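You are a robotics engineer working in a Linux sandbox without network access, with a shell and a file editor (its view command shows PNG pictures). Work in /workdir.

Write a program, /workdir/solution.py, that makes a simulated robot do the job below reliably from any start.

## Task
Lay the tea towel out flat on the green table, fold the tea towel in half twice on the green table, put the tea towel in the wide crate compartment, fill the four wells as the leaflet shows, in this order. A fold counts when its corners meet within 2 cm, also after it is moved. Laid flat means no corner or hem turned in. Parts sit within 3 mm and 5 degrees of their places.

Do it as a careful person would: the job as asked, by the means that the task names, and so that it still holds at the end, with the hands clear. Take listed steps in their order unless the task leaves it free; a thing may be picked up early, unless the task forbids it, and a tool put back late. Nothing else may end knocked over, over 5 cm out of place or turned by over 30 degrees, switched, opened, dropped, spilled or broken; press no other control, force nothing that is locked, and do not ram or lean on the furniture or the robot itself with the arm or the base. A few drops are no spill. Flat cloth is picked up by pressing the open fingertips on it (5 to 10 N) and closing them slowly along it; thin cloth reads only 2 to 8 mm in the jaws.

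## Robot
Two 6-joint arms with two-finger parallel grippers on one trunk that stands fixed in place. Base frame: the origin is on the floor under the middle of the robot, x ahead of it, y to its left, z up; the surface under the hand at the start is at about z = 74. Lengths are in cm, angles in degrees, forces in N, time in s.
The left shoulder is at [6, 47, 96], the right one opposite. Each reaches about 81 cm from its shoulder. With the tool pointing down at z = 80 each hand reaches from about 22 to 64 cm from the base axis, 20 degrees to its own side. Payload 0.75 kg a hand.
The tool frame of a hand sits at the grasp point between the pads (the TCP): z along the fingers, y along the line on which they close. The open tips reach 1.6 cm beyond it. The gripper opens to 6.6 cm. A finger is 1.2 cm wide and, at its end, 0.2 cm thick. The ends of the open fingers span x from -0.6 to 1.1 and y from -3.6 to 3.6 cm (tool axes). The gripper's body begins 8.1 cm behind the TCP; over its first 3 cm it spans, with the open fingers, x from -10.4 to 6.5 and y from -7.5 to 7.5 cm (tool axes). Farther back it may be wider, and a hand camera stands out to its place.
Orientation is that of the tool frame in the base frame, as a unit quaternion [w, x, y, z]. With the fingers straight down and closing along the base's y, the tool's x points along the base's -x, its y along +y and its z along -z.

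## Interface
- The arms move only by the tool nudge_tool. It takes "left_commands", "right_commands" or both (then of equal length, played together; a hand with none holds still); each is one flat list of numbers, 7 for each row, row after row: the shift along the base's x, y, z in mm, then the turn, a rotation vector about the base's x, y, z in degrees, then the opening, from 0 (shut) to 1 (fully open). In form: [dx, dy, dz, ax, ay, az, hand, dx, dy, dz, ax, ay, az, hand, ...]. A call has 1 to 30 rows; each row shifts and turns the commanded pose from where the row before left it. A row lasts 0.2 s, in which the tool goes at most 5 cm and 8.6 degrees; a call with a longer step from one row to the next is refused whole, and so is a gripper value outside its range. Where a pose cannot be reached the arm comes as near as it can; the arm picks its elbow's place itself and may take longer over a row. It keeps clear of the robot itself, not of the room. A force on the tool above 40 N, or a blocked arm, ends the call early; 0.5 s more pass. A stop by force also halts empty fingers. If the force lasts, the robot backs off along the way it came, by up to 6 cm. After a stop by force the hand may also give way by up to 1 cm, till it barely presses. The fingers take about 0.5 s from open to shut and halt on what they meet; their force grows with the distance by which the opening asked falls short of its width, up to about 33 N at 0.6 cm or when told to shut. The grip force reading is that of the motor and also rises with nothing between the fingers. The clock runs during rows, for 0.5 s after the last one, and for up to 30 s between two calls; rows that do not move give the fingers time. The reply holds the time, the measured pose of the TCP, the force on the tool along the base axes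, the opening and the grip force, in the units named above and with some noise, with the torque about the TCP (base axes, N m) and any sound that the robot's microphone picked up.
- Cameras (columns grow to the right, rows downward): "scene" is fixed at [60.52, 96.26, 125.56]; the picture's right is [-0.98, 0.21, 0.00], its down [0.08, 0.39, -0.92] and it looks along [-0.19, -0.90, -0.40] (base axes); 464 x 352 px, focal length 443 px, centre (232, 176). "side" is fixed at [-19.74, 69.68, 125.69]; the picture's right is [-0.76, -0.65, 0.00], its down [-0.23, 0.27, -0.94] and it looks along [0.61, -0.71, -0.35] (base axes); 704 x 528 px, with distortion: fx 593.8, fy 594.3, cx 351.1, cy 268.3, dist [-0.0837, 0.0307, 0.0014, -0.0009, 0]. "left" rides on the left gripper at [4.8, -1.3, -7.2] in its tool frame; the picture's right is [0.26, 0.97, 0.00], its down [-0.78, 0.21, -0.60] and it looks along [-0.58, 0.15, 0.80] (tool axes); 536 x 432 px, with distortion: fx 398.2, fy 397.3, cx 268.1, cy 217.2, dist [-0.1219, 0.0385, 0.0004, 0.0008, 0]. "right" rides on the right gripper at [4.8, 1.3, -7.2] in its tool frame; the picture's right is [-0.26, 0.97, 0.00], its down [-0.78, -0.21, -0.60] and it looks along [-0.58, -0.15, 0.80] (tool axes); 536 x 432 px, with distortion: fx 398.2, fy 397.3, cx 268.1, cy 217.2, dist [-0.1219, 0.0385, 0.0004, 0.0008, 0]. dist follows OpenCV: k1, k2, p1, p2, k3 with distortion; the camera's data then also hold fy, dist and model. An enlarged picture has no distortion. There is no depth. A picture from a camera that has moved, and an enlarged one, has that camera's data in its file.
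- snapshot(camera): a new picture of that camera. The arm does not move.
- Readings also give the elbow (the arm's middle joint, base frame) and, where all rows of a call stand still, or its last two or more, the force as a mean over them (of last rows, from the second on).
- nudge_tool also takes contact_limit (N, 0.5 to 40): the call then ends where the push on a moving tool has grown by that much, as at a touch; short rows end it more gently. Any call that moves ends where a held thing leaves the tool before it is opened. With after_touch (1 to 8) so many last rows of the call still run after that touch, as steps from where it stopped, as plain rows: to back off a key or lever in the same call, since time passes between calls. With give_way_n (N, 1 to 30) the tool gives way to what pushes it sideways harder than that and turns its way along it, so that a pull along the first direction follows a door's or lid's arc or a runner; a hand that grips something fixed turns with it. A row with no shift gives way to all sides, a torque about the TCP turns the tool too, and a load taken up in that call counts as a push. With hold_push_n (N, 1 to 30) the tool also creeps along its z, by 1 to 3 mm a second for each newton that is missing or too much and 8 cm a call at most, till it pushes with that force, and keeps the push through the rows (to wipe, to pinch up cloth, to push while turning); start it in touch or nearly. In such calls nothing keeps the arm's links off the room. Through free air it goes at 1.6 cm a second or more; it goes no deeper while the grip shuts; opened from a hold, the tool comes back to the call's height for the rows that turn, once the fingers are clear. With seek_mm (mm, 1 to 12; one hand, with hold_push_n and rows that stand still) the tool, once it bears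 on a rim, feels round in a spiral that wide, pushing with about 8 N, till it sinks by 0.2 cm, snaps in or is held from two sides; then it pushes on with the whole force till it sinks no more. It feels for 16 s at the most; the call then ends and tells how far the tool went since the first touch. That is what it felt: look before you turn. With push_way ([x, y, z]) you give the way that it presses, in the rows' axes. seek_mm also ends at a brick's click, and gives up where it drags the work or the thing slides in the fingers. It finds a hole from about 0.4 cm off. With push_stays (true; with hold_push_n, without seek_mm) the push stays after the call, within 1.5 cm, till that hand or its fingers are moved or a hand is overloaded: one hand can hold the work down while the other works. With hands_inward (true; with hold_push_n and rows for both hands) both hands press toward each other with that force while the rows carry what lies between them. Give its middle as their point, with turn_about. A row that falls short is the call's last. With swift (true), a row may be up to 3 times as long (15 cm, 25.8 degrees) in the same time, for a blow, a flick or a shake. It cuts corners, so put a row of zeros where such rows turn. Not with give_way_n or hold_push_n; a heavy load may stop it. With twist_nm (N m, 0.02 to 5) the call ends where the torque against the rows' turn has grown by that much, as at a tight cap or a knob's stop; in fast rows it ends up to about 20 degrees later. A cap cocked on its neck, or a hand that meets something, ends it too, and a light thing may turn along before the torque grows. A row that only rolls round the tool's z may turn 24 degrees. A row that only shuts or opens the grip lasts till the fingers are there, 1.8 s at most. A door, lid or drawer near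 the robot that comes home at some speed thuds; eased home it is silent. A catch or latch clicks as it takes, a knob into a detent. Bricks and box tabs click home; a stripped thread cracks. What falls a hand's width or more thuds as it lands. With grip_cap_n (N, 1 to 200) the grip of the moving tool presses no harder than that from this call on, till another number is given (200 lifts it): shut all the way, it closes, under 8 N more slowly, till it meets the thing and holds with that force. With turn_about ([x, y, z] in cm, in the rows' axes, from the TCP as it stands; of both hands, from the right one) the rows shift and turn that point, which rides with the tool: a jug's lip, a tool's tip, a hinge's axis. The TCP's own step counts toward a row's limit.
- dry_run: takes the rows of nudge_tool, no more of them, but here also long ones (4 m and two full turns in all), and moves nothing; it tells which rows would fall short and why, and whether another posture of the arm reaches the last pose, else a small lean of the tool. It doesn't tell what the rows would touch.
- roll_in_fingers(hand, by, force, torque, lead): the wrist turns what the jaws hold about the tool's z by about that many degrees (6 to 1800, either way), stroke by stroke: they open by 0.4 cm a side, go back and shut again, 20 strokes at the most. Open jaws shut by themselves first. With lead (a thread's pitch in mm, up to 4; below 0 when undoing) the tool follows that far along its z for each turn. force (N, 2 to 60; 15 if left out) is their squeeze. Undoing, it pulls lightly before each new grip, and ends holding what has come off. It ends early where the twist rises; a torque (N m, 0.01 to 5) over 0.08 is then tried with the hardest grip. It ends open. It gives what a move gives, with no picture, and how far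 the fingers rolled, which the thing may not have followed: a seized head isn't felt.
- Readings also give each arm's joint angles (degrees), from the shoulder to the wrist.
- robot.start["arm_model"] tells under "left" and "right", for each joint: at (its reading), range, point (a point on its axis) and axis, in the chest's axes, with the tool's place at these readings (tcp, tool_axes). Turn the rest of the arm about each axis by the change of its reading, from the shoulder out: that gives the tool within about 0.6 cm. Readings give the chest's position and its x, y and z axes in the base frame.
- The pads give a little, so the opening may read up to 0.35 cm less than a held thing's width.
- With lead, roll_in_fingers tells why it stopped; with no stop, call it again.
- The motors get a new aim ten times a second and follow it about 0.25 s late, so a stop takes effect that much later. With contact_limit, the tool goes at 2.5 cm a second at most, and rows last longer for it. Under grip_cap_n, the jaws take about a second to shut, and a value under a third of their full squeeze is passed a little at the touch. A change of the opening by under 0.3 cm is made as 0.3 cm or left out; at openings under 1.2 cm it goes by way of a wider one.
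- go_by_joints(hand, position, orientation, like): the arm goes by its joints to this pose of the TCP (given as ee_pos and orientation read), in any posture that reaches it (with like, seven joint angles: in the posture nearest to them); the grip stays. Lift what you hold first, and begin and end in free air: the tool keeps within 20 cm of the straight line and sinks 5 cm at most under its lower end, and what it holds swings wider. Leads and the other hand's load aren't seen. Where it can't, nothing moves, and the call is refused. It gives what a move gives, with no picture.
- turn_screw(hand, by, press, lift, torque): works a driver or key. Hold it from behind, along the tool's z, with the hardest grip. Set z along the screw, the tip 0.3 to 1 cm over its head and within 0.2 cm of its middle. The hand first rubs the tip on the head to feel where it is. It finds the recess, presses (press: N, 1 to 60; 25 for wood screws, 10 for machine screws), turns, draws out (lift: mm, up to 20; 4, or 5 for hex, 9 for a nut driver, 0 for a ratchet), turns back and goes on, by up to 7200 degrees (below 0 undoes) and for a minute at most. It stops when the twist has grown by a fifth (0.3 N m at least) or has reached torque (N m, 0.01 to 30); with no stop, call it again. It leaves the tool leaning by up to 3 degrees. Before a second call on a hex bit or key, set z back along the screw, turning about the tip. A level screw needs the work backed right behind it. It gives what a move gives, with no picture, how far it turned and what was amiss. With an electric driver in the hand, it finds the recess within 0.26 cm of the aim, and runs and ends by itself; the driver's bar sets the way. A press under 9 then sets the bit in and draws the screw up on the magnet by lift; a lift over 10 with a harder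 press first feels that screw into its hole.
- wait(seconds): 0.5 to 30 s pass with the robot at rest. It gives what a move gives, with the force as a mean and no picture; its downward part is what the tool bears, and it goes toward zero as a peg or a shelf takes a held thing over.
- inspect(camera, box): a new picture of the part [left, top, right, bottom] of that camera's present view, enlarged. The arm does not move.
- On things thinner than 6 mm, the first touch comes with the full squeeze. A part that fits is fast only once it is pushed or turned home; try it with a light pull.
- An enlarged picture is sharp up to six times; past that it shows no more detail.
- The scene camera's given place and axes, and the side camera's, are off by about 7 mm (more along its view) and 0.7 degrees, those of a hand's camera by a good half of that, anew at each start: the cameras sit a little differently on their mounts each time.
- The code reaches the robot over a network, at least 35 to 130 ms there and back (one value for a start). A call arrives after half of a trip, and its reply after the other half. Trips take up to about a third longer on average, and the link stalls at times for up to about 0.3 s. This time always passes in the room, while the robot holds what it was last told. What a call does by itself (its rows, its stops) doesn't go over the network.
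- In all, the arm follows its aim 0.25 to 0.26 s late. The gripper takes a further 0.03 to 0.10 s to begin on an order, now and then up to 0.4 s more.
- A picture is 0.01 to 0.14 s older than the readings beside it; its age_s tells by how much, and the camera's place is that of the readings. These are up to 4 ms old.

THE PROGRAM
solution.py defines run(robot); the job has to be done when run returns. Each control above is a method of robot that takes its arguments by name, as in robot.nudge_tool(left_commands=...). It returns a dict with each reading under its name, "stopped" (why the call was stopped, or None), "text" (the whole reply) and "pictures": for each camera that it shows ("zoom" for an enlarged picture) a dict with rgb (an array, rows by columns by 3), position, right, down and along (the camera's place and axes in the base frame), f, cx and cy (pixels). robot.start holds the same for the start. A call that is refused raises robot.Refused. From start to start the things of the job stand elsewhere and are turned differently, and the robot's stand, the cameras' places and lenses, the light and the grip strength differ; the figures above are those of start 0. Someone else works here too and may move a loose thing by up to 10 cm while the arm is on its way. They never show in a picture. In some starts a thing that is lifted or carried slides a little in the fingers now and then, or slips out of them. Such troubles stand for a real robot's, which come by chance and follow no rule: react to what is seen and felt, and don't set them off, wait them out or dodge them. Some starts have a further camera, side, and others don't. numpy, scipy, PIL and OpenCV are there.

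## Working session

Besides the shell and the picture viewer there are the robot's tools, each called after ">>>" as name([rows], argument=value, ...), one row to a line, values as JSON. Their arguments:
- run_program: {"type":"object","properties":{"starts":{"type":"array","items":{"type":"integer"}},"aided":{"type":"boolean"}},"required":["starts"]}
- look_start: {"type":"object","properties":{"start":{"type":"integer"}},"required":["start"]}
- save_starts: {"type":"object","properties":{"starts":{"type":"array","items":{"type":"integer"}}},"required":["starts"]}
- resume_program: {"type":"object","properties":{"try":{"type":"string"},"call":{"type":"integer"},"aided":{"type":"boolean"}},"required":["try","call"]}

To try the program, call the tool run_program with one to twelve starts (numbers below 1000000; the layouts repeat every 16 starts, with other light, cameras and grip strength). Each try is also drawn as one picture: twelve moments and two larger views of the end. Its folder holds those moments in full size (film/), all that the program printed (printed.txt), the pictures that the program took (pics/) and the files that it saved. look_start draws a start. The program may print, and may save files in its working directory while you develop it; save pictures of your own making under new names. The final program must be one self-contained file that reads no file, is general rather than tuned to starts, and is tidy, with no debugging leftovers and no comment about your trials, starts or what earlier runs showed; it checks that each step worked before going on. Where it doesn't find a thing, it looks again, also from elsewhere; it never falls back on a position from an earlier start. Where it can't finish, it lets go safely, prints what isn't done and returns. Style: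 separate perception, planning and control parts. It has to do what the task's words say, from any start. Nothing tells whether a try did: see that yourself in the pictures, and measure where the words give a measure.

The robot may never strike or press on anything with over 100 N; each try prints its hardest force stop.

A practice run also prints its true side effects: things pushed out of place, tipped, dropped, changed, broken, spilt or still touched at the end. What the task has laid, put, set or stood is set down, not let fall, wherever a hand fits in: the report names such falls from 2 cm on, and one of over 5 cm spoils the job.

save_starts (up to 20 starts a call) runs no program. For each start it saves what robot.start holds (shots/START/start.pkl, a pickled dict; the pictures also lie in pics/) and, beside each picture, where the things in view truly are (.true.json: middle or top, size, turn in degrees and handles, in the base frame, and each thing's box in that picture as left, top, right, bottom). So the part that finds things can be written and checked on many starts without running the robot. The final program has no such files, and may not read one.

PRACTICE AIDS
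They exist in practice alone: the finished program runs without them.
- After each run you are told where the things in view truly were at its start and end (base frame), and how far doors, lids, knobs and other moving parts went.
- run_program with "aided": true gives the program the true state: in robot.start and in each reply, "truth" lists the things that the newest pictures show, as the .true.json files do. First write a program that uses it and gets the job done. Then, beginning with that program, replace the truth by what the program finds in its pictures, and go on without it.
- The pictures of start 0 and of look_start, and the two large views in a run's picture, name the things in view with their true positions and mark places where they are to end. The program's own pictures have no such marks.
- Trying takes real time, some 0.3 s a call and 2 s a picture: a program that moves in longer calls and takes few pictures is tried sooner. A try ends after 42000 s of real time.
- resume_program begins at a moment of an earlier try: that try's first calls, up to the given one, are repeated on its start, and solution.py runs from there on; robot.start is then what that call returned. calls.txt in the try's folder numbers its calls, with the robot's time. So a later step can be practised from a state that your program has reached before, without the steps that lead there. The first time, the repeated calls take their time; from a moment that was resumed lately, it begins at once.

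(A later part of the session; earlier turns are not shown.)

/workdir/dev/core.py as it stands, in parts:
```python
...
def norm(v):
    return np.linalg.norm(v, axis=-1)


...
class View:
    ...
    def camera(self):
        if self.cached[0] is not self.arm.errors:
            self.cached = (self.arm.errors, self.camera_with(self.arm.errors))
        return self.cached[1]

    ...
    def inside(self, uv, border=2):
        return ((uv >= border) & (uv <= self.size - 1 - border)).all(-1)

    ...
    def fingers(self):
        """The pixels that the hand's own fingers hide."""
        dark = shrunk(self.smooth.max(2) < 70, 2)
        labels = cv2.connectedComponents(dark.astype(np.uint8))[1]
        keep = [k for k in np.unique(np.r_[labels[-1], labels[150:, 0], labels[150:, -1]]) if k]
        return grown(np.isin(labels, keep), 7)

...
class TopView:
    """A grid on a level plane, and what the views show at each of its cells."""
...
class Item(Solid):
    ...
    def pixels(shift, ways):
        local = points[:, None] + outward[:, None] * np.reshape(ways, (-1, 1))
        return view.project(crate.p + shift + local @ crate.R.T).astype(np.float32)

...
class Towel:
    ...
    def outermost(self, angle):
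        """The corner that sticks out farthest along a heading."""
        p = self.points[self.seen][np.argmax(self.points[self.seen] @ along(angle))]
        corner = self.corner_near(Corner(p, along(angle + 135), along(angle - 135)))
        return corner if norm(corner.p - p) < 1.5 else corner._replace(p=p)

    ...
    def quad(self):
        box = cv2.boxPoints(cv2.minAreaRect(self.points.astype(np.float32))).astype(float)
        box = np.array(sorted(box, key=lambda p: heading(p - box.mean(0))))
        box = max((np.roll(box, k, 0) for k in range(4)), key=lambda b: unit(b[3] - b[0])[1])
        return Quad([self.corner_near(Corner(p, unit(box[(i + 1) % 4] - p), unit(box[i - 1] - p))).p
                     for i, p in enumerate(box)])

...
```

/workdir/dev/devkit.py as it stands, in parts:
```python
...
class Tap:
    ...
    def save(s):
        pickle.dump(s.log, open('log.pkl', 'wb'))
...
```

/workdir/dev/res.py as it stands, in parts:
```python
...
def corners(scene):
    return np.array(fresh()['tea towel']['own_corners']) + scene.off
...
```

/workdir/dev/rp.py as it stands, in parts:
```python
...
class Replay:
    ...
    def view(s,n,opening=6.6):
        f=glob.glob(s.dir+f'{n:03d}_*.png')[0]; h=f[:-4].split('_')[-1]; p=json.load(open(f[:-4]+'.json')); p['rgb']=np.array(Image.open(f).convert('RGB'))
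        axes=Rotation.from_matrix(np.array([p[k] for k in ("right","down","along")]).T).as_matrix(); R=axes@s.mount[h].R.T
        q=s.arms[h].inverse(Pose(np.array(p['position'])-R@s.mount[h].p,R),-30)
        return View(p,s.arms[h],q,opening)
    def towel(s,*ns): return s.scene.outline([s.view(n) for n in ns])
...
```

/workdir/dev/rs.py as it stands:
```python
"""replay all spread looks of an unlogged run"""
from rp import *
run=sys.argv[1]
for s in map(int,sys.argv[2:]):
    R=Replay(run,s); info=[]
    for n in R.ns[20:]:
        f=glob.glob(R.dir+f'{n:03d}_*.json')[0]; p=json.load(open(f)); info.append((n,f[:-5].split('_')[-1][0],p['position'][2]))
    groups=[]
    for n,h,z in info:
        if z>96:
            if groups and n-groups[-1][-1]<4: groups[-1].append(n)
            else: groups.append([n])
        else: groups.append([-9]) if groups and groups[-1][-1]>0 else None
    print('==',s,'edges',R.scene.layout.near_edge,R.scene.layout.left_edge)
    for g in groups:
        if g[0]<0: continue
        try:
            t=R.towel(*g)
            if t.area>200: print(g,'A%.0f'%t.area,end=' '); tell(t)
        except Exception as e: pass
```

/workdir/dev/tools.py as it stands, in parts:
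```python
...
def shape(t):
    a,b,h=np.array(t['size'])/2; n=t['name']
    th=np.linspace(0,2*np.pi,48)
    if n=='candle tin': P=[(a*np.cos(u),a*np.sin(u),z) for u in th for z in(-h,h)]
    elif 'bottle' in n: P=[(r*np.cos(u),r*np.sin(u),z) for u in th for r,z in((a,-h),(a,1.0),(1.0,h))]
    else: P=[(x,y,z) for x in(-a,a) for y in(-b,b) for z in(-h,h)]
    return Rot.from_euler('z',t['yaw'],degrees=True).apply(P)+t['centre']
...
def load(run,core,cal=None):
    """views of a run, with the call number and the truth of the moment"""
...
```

```bash
cd /workdir/dev; export OMP_NUM_THREADS=1 OPENBLAS_NUM_THREADS=1; (timeout 400 python3 -u rs.py 039 220 222 227 219 223 226 217 > /tmp/rs_a.txt 2>&1 &) ; timeout 400 python3 -u rs.py 039 224 218 221 216 225 > /tmp/rs_b.txt 2>&1; cat > /tmp/show.py <<'E'
import sys,re
for l in sys.stdin:
    if l.startswith('=='): print(l.strip()[:30]); continue
    m=re.match(r'\[(.*?)\] A(\d+) quad (\[\[.*\]\]) L (\[.*?\]) W (\[.*?\]) gaps (\[.*?\]) rag (\S+)',l)
    if m:
        if float(m[7])<3: print(m[1].replace(', ',' '),'A'+m[2],'L',m[4],'W',m[5],'g',m[6],'r',m[7])
        else: print(m[1].split(',')[0],'A'+m[2],'g',m[6] if float(m[2])>1250 else '')
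E
cat /tmp/rs_a.txt | python3 /tmp/show.py
```

```text
== 220 edges 20.4 45.599999999
99 A344 g 
130 A582 g 
150 151 153 154 157 A1412 L [45.32 45.34] W [30.81 30.75] g [0.05 0.16 1.21 0.84] r 1.21
179 180 183 184 186 A1435 L [45.94 45.06] W [31.35 31.18] g [0.22 0.32 1.2  0.37] r 1.20
199 200 202 203 206 A1359 L [43.8  44.96] W [31.52 30.67] g [0.19 0.27 0.85 0.16] r 1.82
224 225 227 228 230 A1238 L [45.69 45.73] W [27.47 26.87] g [0.41 0.4  0.1  0.65] r 0.65
242 243 245 246 248 A1168 L [45.34 43.67] W [27.57 26.18] g [0.25 0.3  0.05 0.5 ] r 1.84
266 267 269 270 272 A1442 L [45.26 45.8 ] W [31.51 31.15] g [0.24 0.12 0.16 0.67] r 0.67
287 288 290 A741 L [45.41 45.93] W [16.03 15.99] g [0.24 0.19 0.22 0.57] r 0.74
297 298 301 A662 L [40.92 40.81] W [16.2  15.85] g [0.23 0.3  0.38 0.08] r 0.39
314 315 317 A663 L [40.94 40.82] W [16.24 15.96] g [0.22 0.32 0.42 0.14] r 0.42
328 A461 g 
335 337 A402 L [25.07 24.87] W [15.5  16.43] g [0.5  0.24 0.13 0.16] r 0.50
347 349 A400 L [15.68 16.34] W [24.05 24.48] g [0.28 0.19 0.26 0.13] r 0.57
358 360 362 A397 L [24.42 24.45] W [16.2  15.65] g [0.25 0.22 0.47 0.14] r 0.56
372 374 A307 L [18.9  18.78] W [16.49 16.38] g [0.23 0.3  0.41 0.15] r 0.41
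410 A411 g 
== 222 edges 20.1 35.399999999
100 A341 g 
111 A436 g 
132 A503 g 
151 152 154 155 157 A1232 L [44.56 45.57] W [27.06 24.39] g [1.56 0.13 0.12 0.45] r 2.95
179 A1323 g [0.28 0.52 6.07 0.25]
206 207 209 210 213 215 A1422 L [45.05 45.96] W [31.69 28.69] g [0.35 0.39 0.98 0.24] r 2.07
237 A1374 g [0.23 0.42 4.33 0.32]
266 267 269 270 273 275 A1394 L [45.59 45.51] W [29.86 27.61] g [0.06 0.42 0.49 0.31] r 2.99
296 297 299 300 302 A1372 L [45.44 43.79] W [30.21 27.59] g [0.17 0.42 0.54 0.38] r 2.82
323 324 326 327 329 332 A1360 L [45.97 44.77] W [31.07 25.11] g [0.07 0.35 0.13 0.3 ] r 2.77
351 352 354 355 357 359 A1425 L [45.18 45.82] W [31.73 28.8 ] g [0.11 0.39 1.22 0.28] r 1.84
377 378 380 381 383 386 A1432 L [45.37 45.94] W [31.65 29.16] g [0.16 0.3  1.5  0.37] r 1.67
397 398 400 401 403 405 A1428 L [45.71 45.9 ] W [31.58 29.56] g [0.09 0.33 2.08 0.3 ] r 2.08
423 424 426 427 429 A1287 L [45.55 46.05] W [28.35 27.66] g [0.35 0.36 0.24 2.83] r 2.83
441 442 444 445 447 A1207 L [45.55 43.21] W [28.57 26.42] g [0.32 0.34 0.14 0.4 ] r 2.02
467 468 470 471 473 475 A1439 L [45.38 45.62] W [31.54 31.16] g [0.26 0.1  0.16 0.25] r 0.54
490 491 493 A740 L [45.18 45.93] W [16.18 15.45] g [0.19 0.18 0.14 0.31] r 0.84
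501 502 A656 L [40.74 40.67] W [16.2  15.46] g [0.19 0.22 0.67 0.13] r 0.67
513 A322 g 
521 523 A412 L [25.31 25.77] W [15.06 16.21] g [0.17 0.16 0.33 0.43] r 0.48
532 A416 L [25.83 25.54] W [16.24 15.11] g [0.26 0.51 0.26 0.2 ] r 0.51
== 227 edges 19.8 56.099999999
99 A414 g 
118 A511 g 
139 140 142 143 A1410 L [45.4  45.21] W [31.65 29.75] g [0.32 0.21 0.25 0.13] r 0.46
164 165 168 169 A1442 L [45.96 45.3 ] W [31.56 31.23] g [0.27 0.23 0.36 0.15] r 0.36
185 186 188 A744 L [45.08 46.05] W [16.21 15.96] g [0.44 0.3  0.12 0.21] r 0.91
197 198 200 A664 L [40.78 40.83] W [15.92 15.93] g [0.42 0.19 0.27 0.18] r 0.68
212 A641 L [37.4  37.92] W [16.91 17.84] g [0.27 0.91 0.15 1.02] r 1.02
220 222 A385 L [23.38 23.58] W [16.59 16.02] g [0.49 0.3  0.2  0.25] r 0.49
232 234 A387 L [23.65 23.14] W [16.22 16.26] g [0.23 0.24 0.51 0.22] r 0.51
242 244 A293 L [17.87 17.67] W [16.05 16.25] g [0.23 0.22 0.16 0.14] r 0.30
279 281 A396 L [17.92 17.92] W [25.1 25.1] g [1.64 0.74 1.3  1.93] r 1.93
== 219 edges 20.1 45.299999999
100 A393 g 
132 A621 g 
151 A1308 g [0.19 0.15 0.95 0.04]
180 181 184 185 187 A1372 L [43.61 44.63] W [30.89 29.03] g [0.17 0.15 0.09 0.08] r 1.71
208 209 211 212 214 217 A1412 L [44.32 45.3 ] W [31.24 30.89] g [0.18 0.12 0.11 0.28] r 0.64
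232 233 235 A730 L [45.05 45.8 ] W [16.02 16.25] g [0.39 0.22 0.24 0.29] r 0.69
243 244 A653 L [40.46 40.68] W [16.39 16.08] g [0.39 0.43 0.53 0.16] r 0.54
256 A511 L [31.63 31.95] W [16.37 16.5 ] g [0.41 0.85 0.13 0.95] r 0.95
264 266 A373 L [22.83 22.89] W [16.37 16.08] g [0.54 0.23 0.32 0.32] r 0.54
276 278 A374 L [22.92 22.78] W [16.17 16.42] g [0.4  0.47 0.6  0.27] r 0.60
288 290 A293 L [17.89 17.64] W [16.2 16.2] g [0.28 0.5  0.07 0.18] r 0.50
322 325 A402 L [17.5 17.5] W [24.4 24.4] g [1.36 0.63 1.   0.55] r 1.36
```

```bash
cd /workdir/dev; cat /tmp/rs_a.txt | python3 /tmp/show.py | sed -n '/== 223/,$p' | grep -v "g $"; cat /tmp/rs_b.txt | python3 /tmp/show.py | sed -n '1,/== 216/p'; python3 - <<'E'
import glob
from PIL import Image, ImageDraw
L=[(220,314),(220,328),(220,335),(222,501),(222,513),(222,521),(227,197),(227,212),(227,220)]
c=3;W=1500//c;H=W*432//536
im=Image.new('RGB',(W*c,H*3))
for k,(s,n) in enumerate(L):
    f=glob.glob(f'/workdir/runs/039_start{s}/pics/{n:03d}_*.png')[0]
    p=Image.open(f).convert('RGB').resize((W,H)); ImageDraw.Draw(p).text((4,4),f'{s} '+f.split('/')[-1],fill=(255,255,0)); im.paste(p,(k%c*W,k//c*H))
im.save('/workdir/view/a.png')
E
uptime
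```

```text
== 223 edges 21.3 46.499999999
157 158 160 161 163 A1433 L [46.23 44.43] W [31.38 31.01] g [0.35 0.29 0.34 0.5 ] r 0.54
182 183 185 186 188 A1456 L [46.1  46.16] W [31.71 31.26] g [0.34 0.24 0.25 0.46] r 0.46
204 205 207 A754 L [45.85 46.24] W [16.32 16.24] g [0.24 0.16 0.22 0.28] r 0.61
216 217 220 A671 L [42.2  42.39] W [16.18 16.27] g [0.23 0.1  2.56 0.13] r 2.56
228 229 232 A670 L [42.22 42.38] W [16.15 16.29] g [0.21 0.1  2.55 0.17] r 2.55
239 240 243 A673 L [42.17 42.42] W [16.02 16.32] g [0.15 0.14 2.44 0.13] r 2.44
263 265 A380 L [22.91 23.27] W [16.16 16.24] g [0.15 0.06 0.41 0.4 ] r 0.41
274 276 A379 L [23.14 22.87] W [16.35 16.05] g [0.39 0.42 0.08 0.15] r 0.42
284 286 A310 L [18.88 18.48] W [16.38 16.32] g [0.36 0.49 0.18 0.12] r 0.49
319 322 A406 L [17.49 17.49] W [25.52 25.52] g [1.94 0.63 1.42 1.65] r 1.94
== 224 edges 19.8 45.599999999
86 A380 g 
97 A442 g 
115 A646 g 
135 136 138 139 142 A1371 L [45.43 43.28] W [28.46 29.61] g [0.79 0.11 1.38 0.29] r 1.86
164 165 168 169 171 A1425 L [45.84 44.44] W [30.54 31.55] g [2.01 0.27 1.42 0.08] r 2.01
193 194 196 197 199 A1430 L [45.46 45.55] W [31.29 31.63] g [2.44 0.29 1.32 0.31] r 2.44
212 213 215 216 219 A1328 L [45.7  42.62] W [29.61 31.85] g [2.56 0.26 1.37 0.3 ] r 2.76
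240 242 244 245 247 A1428 L [45.69 45.09] W [31.52 31.47] g [2.44 0.28 1.21 0.18] r 2.44
265 266 268 269 272 A1295 L [45.66 45.73] W [28.81 28.75] g [0.4  2.45 0.31 0.41] r 2.45
284 285 287 288 290 A1218 L [43.59 45.82] W [27.36 28.72] g [0.34 0.53 0.24 0.43] r 1.92
307 308 311 312 314 A1437 L [44.97 45.56] W [31.57 31.65] g [0.27 0.4  0.17 1.15] r 1.15
324 325 327 328 331 A1340 L [45.43 42.65] W [31.73 30.99] g [0.23 0.45 0.25 0.66] r 2.86
351 352 354 355 357 A1434 L [45.34 45.01] W [31.6  31.65] g [0.25 0.34 0.25 0.61] r 0.76
371 372 374 A742 L [44.9  45.79] W [15.85 16.12] g [0.25 0.03 0.14 0.54] r 0.72
382 383 A670 L [40.63 40.59] W [16.53 16.21] g [0.27 0.68 0.46 0.24] r 0.68
395 A517 L [31.65 32.02] W [16.49 16.89] g [0.22 0.62 0.09 1.81] r 1.81
402 404 A395 L [23.85 23.98] W [16.16 16.59] g [0.36 0.2  0.56 0.42] r 0.56
413 415 A388 L [24.09 23.99] W [16.14 16.1 ] g [0.26 0.33 0.3  0.25] r 0.47
422 424 A306 L [18.84 18.55] W [16.48 16.06] g [0.31 0.5  0.22 0.19] r 0.50
459 461 A406 L [17.54 17.54] W [25.54 25.54] g [2.37 0.62 0.47 2.44] r 2.44
== 218 edges 20.4 46.499999999
85 A362 g 
97 A427 g 
109 A532 g 
129 A547 g 
163 164 166 167 169 A1372 L [45.25 44.3 ] W [31.3  29.83] g [0.47 0.07 0.17 0.13] r 1.64
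191 192 194 195 197 A1432 L [45.75 44.82] W [31.35 30.84] g [0.19 0.25 0.13 0.15] r 0.43
213 214 216 A736 L [45.9  45.94] W [16.12 15.72] g [0.27 0.2  0.19 0.14] r 1.03
226 227 229 A661 L [41.26 41.07] W [16.42 15.42] g [0.21 0.16 0.91 0.12] r 0.91
241 A529 g 
249 A429 g 
266 A442 g 
278 A444 g 
330 A470 g 
346 A525 g 
381 A788 g 
408 409 411 412 415 A1419 L [43.14 45.5 ] W [30.97 31.29] g [0.23 0.09 0.46 0.27] r 1.54
434 435 437 438 440 A1459 L [45.09 46.15] W [31.3  31.46] g [0.29 0.09 0.32 0.26] r 0.47
456 457 459 A742 L [45.71 46.32] W [16.04 16.1 ] g [0.21 0.13 0.18 0.45] r 0.69
466 467 469 A668 L [41.85 41.97] W [16.14 15.97] g [0.31 0.13 1.51 0.1 ] r 1.51
480 A477 g 
487 489 A380 L [22.91 23.4 ] W [16.51 16.09] g [0.49 0.03 0.26 0.28] r 0.49
499 501 A380 L [23.24 23.08] W [16.24 16.43] g [0.3  0.31 0.59 0.17] r 0.59
508 510 A304 L [18.53 18.3 ] W [16.35 16.39] g [0.3  0.45 0.16 0.2 ] r 0.45
545 547 A405 L [18.2 18.2] W [24.41 24.41] g [1.46 0.5  2.4  2.21] r 2.40
== 221 edges 24.9 40.799999999
102 A416 g 
112 A493 g 
131 A554 g 
164 A1079 g 
194 A1339 g [2.13 0.6  3.96 0.2 ]
237 A1196 g 
278 A1112 g 
303 A1411 g [0.38 0.53 0.12 0.5 ]
331 A1340 g [0.24 0.75 5.85 0.23]
353 A1427 g [0.18 0.5  0.18 0.29]
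381 A1431 g [0.24 0.46 0.31 0.45]
408 A1422 g [0.19 0.57 0.64 0.19]
431 432 434 436 438 A1437 L [45.33 46.29] W [31.39 29.91] g [0.2  0.34 2.37 0.28] r 2.37
449 450 452 453 455 A1351 L [43.46 46.27] W [31.51 28.44] g [0.3  0.46 2.35 0.25] r 2.35
476 A1412 g [0.18 0.39 0.31 0.2 ]
501 A1284 g [1.08 0.52 3.69 0.21]
526 A1191 g 
562 A1128 g 
591 592 594 595 A1384 L [45.97 45.51] W [31.25 25.6 ] g [0.24 0.59 1.62 0.22] r 2.07
614 A1350 g [0.24 0.55 1.23 0.32]
 06:28:39 up 1 day, 19:14,  0 users,  load average: 1.78, 0.60, 0.21
```

View /workdir/view/a.png

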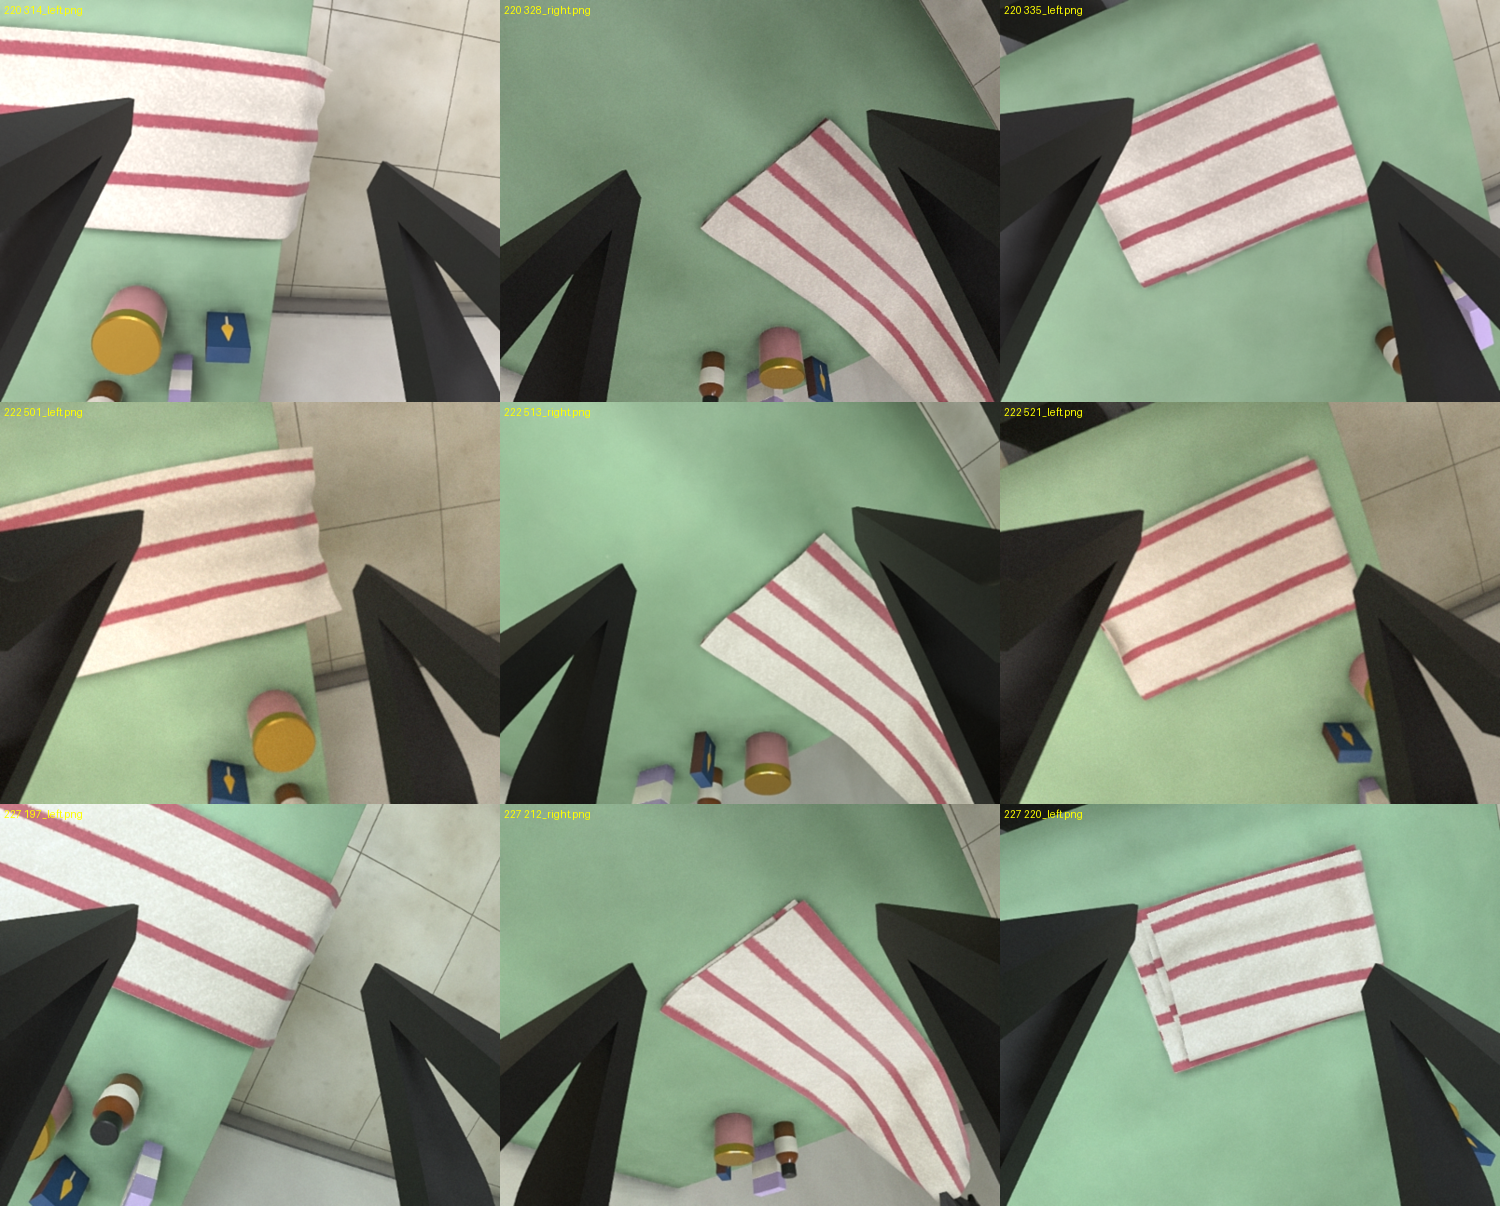

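```bash
cd /workdir/dev; export OMP_NUM_THREADS=1 OPENBLAS_NUM_THREADS=1; cat > lm.py <<'E'
from rp import *
import os
def get(run,s):
    f=f'/tmp/rp_{run}_{s}.pkl'
    if os.path.exists(f): return pickle.load(open(f,'rb'))
    R=Replay(run,s); 
    try: pickle.dump(R,open(f,'wb'))
    except Exception as e: print('nopickle',e); os.remove(f)
    return R
if __name__=='__main__':
  for a in sys.argv[1:]:
    run,s,over,mid,pack=a.split(':'); R=get(run,int(s))
    t=R.towel(*map(int,over.split(','))); l=R.towel(int(mid)); p=R.towel(int(pack))
    print(s,'edge',round(R.scene.layout.left_edge,1),'over right end',t.quad.corners[:2].round(1).tolist(),'mid',l.outermost(-135).p.round(1),l.outermost(-45).p.round(1),'packet',p.quad.corners.round(1).tolist(),flush=True)
E
(python3 lm.py 039:220:314,315:328:335 039:227:197,198:212:220 039:219:243,244:256:264 > /tmp/a.txt 2>&1 &); python3 lm.py 039:222:501,502:513:521 039:224:382,383:395:402 039:218:466,467:480:487; sleep 3; cat /tmp/a.txt; sed -n '/^class EndHold/,/^def web_grip/p' ../src/f_plan.py; sed -n 322,336p ../runs/039_start220/calls.txt | tr '\n' ';'; echo; sed -n 505,522p ../runs/039_start222/calls.txt | tr '\n' ';'
```

```text
222 edge 35.4 over right end [[30.7, -6.8], [46.9, -6.2]] mid [30.9 12.6] [47.5 13.3] packet [[30.8, 6.6], [46.5, 6.9], [46.1, 32.4], [30.0, 32.3]]
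224 edge 45.6 over right end [[30.5, 3.5], [47.0, 3.8]] mid [29.6 12.3] [46.1 12.4] packet [[29.2, 6.2], [46.0, 6.1], [45.9, 30.6], [29.3, 30.4]]
218 edge 46.5 over right end [[33.8, 3.1], [50.6, 5.0]] mid [32.4 12.2] [49.2 13.6] packet [[32.0, 12.0], [48.7, 13.4], [46.5, 36.4], [30.4, 35.4]]
220 edge 45.6 over right end [[30.6, 3.2], [47.0, 3.4]] mid [30.4 12.9] [46.8 12.8] packet [[30.1, 8.1], [45.7, 7.9], [46.5, 33.0], [30.0, 32.9]]
227 edge 56.1 over right end [[30.3, 13.7], [47.2, 13.9]] mid [30.3 17. ] [47.2 17.1] packet [[29.9, 16.9], [46.4, 16.9], [45.9, 40.8], [29.7, 40.7]]
219 edge 45.3 over right end [[30.8, 3.1], [47.1, 3.7]] mid [30.  11.9] [46.5 12.1] packet [[29.9, 11.6], [46.3, 12.0], [45.1, 34.8], [29.4, 34.5]]
class EndHold:
    """The poses of a hand that holds the folded towel's end by its faces, that deep in the jaws.

    The fingers are so far aside of the end's middle, and cross it at a skew, which lends the hand reach.
    """

    def __init__(self, arm, end, way, depth, aside=0.0, skew=0.0):
        self.arm, self.end, self.way, self.depth, self.skew = arm, end - across(way) * aside, way, depth, skew

    def at(self, beyond, height, roll):
        """The fingertips so far along the way from where they have the cloth at that end, rolled as reach allows."""
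        tip = at_height(self.end + self.way * (self.depth + beyond), TABLE_Z + height)
        poses = [tip_pose(tip, rot(2, heading(self.way) - 90) @ rot(0, roll + more) @ tool_axes(0, self.skew))
                 for more in sorted(range(-38, 39, 2), key=abs)]
        return next((pose for pose in poses if self.arm.inverse(pose, 1) is not None), poses[0])

    def along(self, *steps):
        return [self.at(*step) for step in steps]


def web_grip(crate):
322 545.5 s nudge_tool;323 546.5 s nudge_tool;324 548.2 s nudge_tool;325 552.0 s nudge_tool;326 553.0 s nudge_tool;327 556.9 s nudge_tool;328 557.0 s snapshot;329 559.0 s nudge_tool;330 559.0 s snapshot;331 563.0 s nudge_tool;332 563.0 s snapshot;333 565.3 s nudge_tool;334 566.6 s nudge_tool;335 567.6 s nudge_tool;336 568.5 s nudge_tool;
```

```bash
cd /workdir/dev; export OMP_NUM_THREADS=1 OPENBLAS_NUM_THREADS=1; cat > tv.py <<'E'
"""top views of looks: tv.py run s n n n (first picture of each look)"""
from lm import *
from PIL import ImageDraw
run,s=sys.argv[1],int(sys.argv[2]); R=get(run,s); tiles=[]
for n in map(int,sys.argv[3:]):
    ns=[m for m in R.ns if n<=m<=n+5][:4]; vs=[R.view(m) for m in ns]
    top=TopView(vs,(20,-36),(70,32),0.17); acc=np.zeros(top.xy.shape[:2]+(3,)); w=np.zeros(top.xy.shape[:2])
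    for v,uv in top.pixels.items():
        uv=uv.astype(np.float32); ok=v.inside(uv)&(cv2.remap(v.fingers.astype(np.uint8),uv,None,cv2.INTER_NEAREST)==0)
        k=ok*np.exp(-norm(top.points-v.camera.p)/2.5)*1e8
        acc+=cv2.remap(v.rgb,uv,None,cv2.INTER_LINEAR)*k[...,None]; w+=k
    im=Image.fromarray((acc/np.maximum(w,1e-12)[...,None]).astype(np.uint8)[::-1,::-1].copy()); ImageDraw.Draw(im).text((3,3),f'{s} {n}',fill=(255,255,0)); tiles.append(im)
W,H=tiles[0].size; c=4; out=Image.new('RGB',(W*c,H*((len(tiles)+c-1)//c)))
for k,t in enumerate(tiles): out.paste(t,(k%c*W,k//c*H))
out.save(f'/workdir/view/tv{s}.png')
E
(python3 tv.py 039 222 151 179 206 237 266 296 323 351 377 397 423 467 &) ; python3 tv.py 039 221 164 194 237 278 303 331 353 381 408 431 449 476 501 526 591 614
```

```text
(no output)
```

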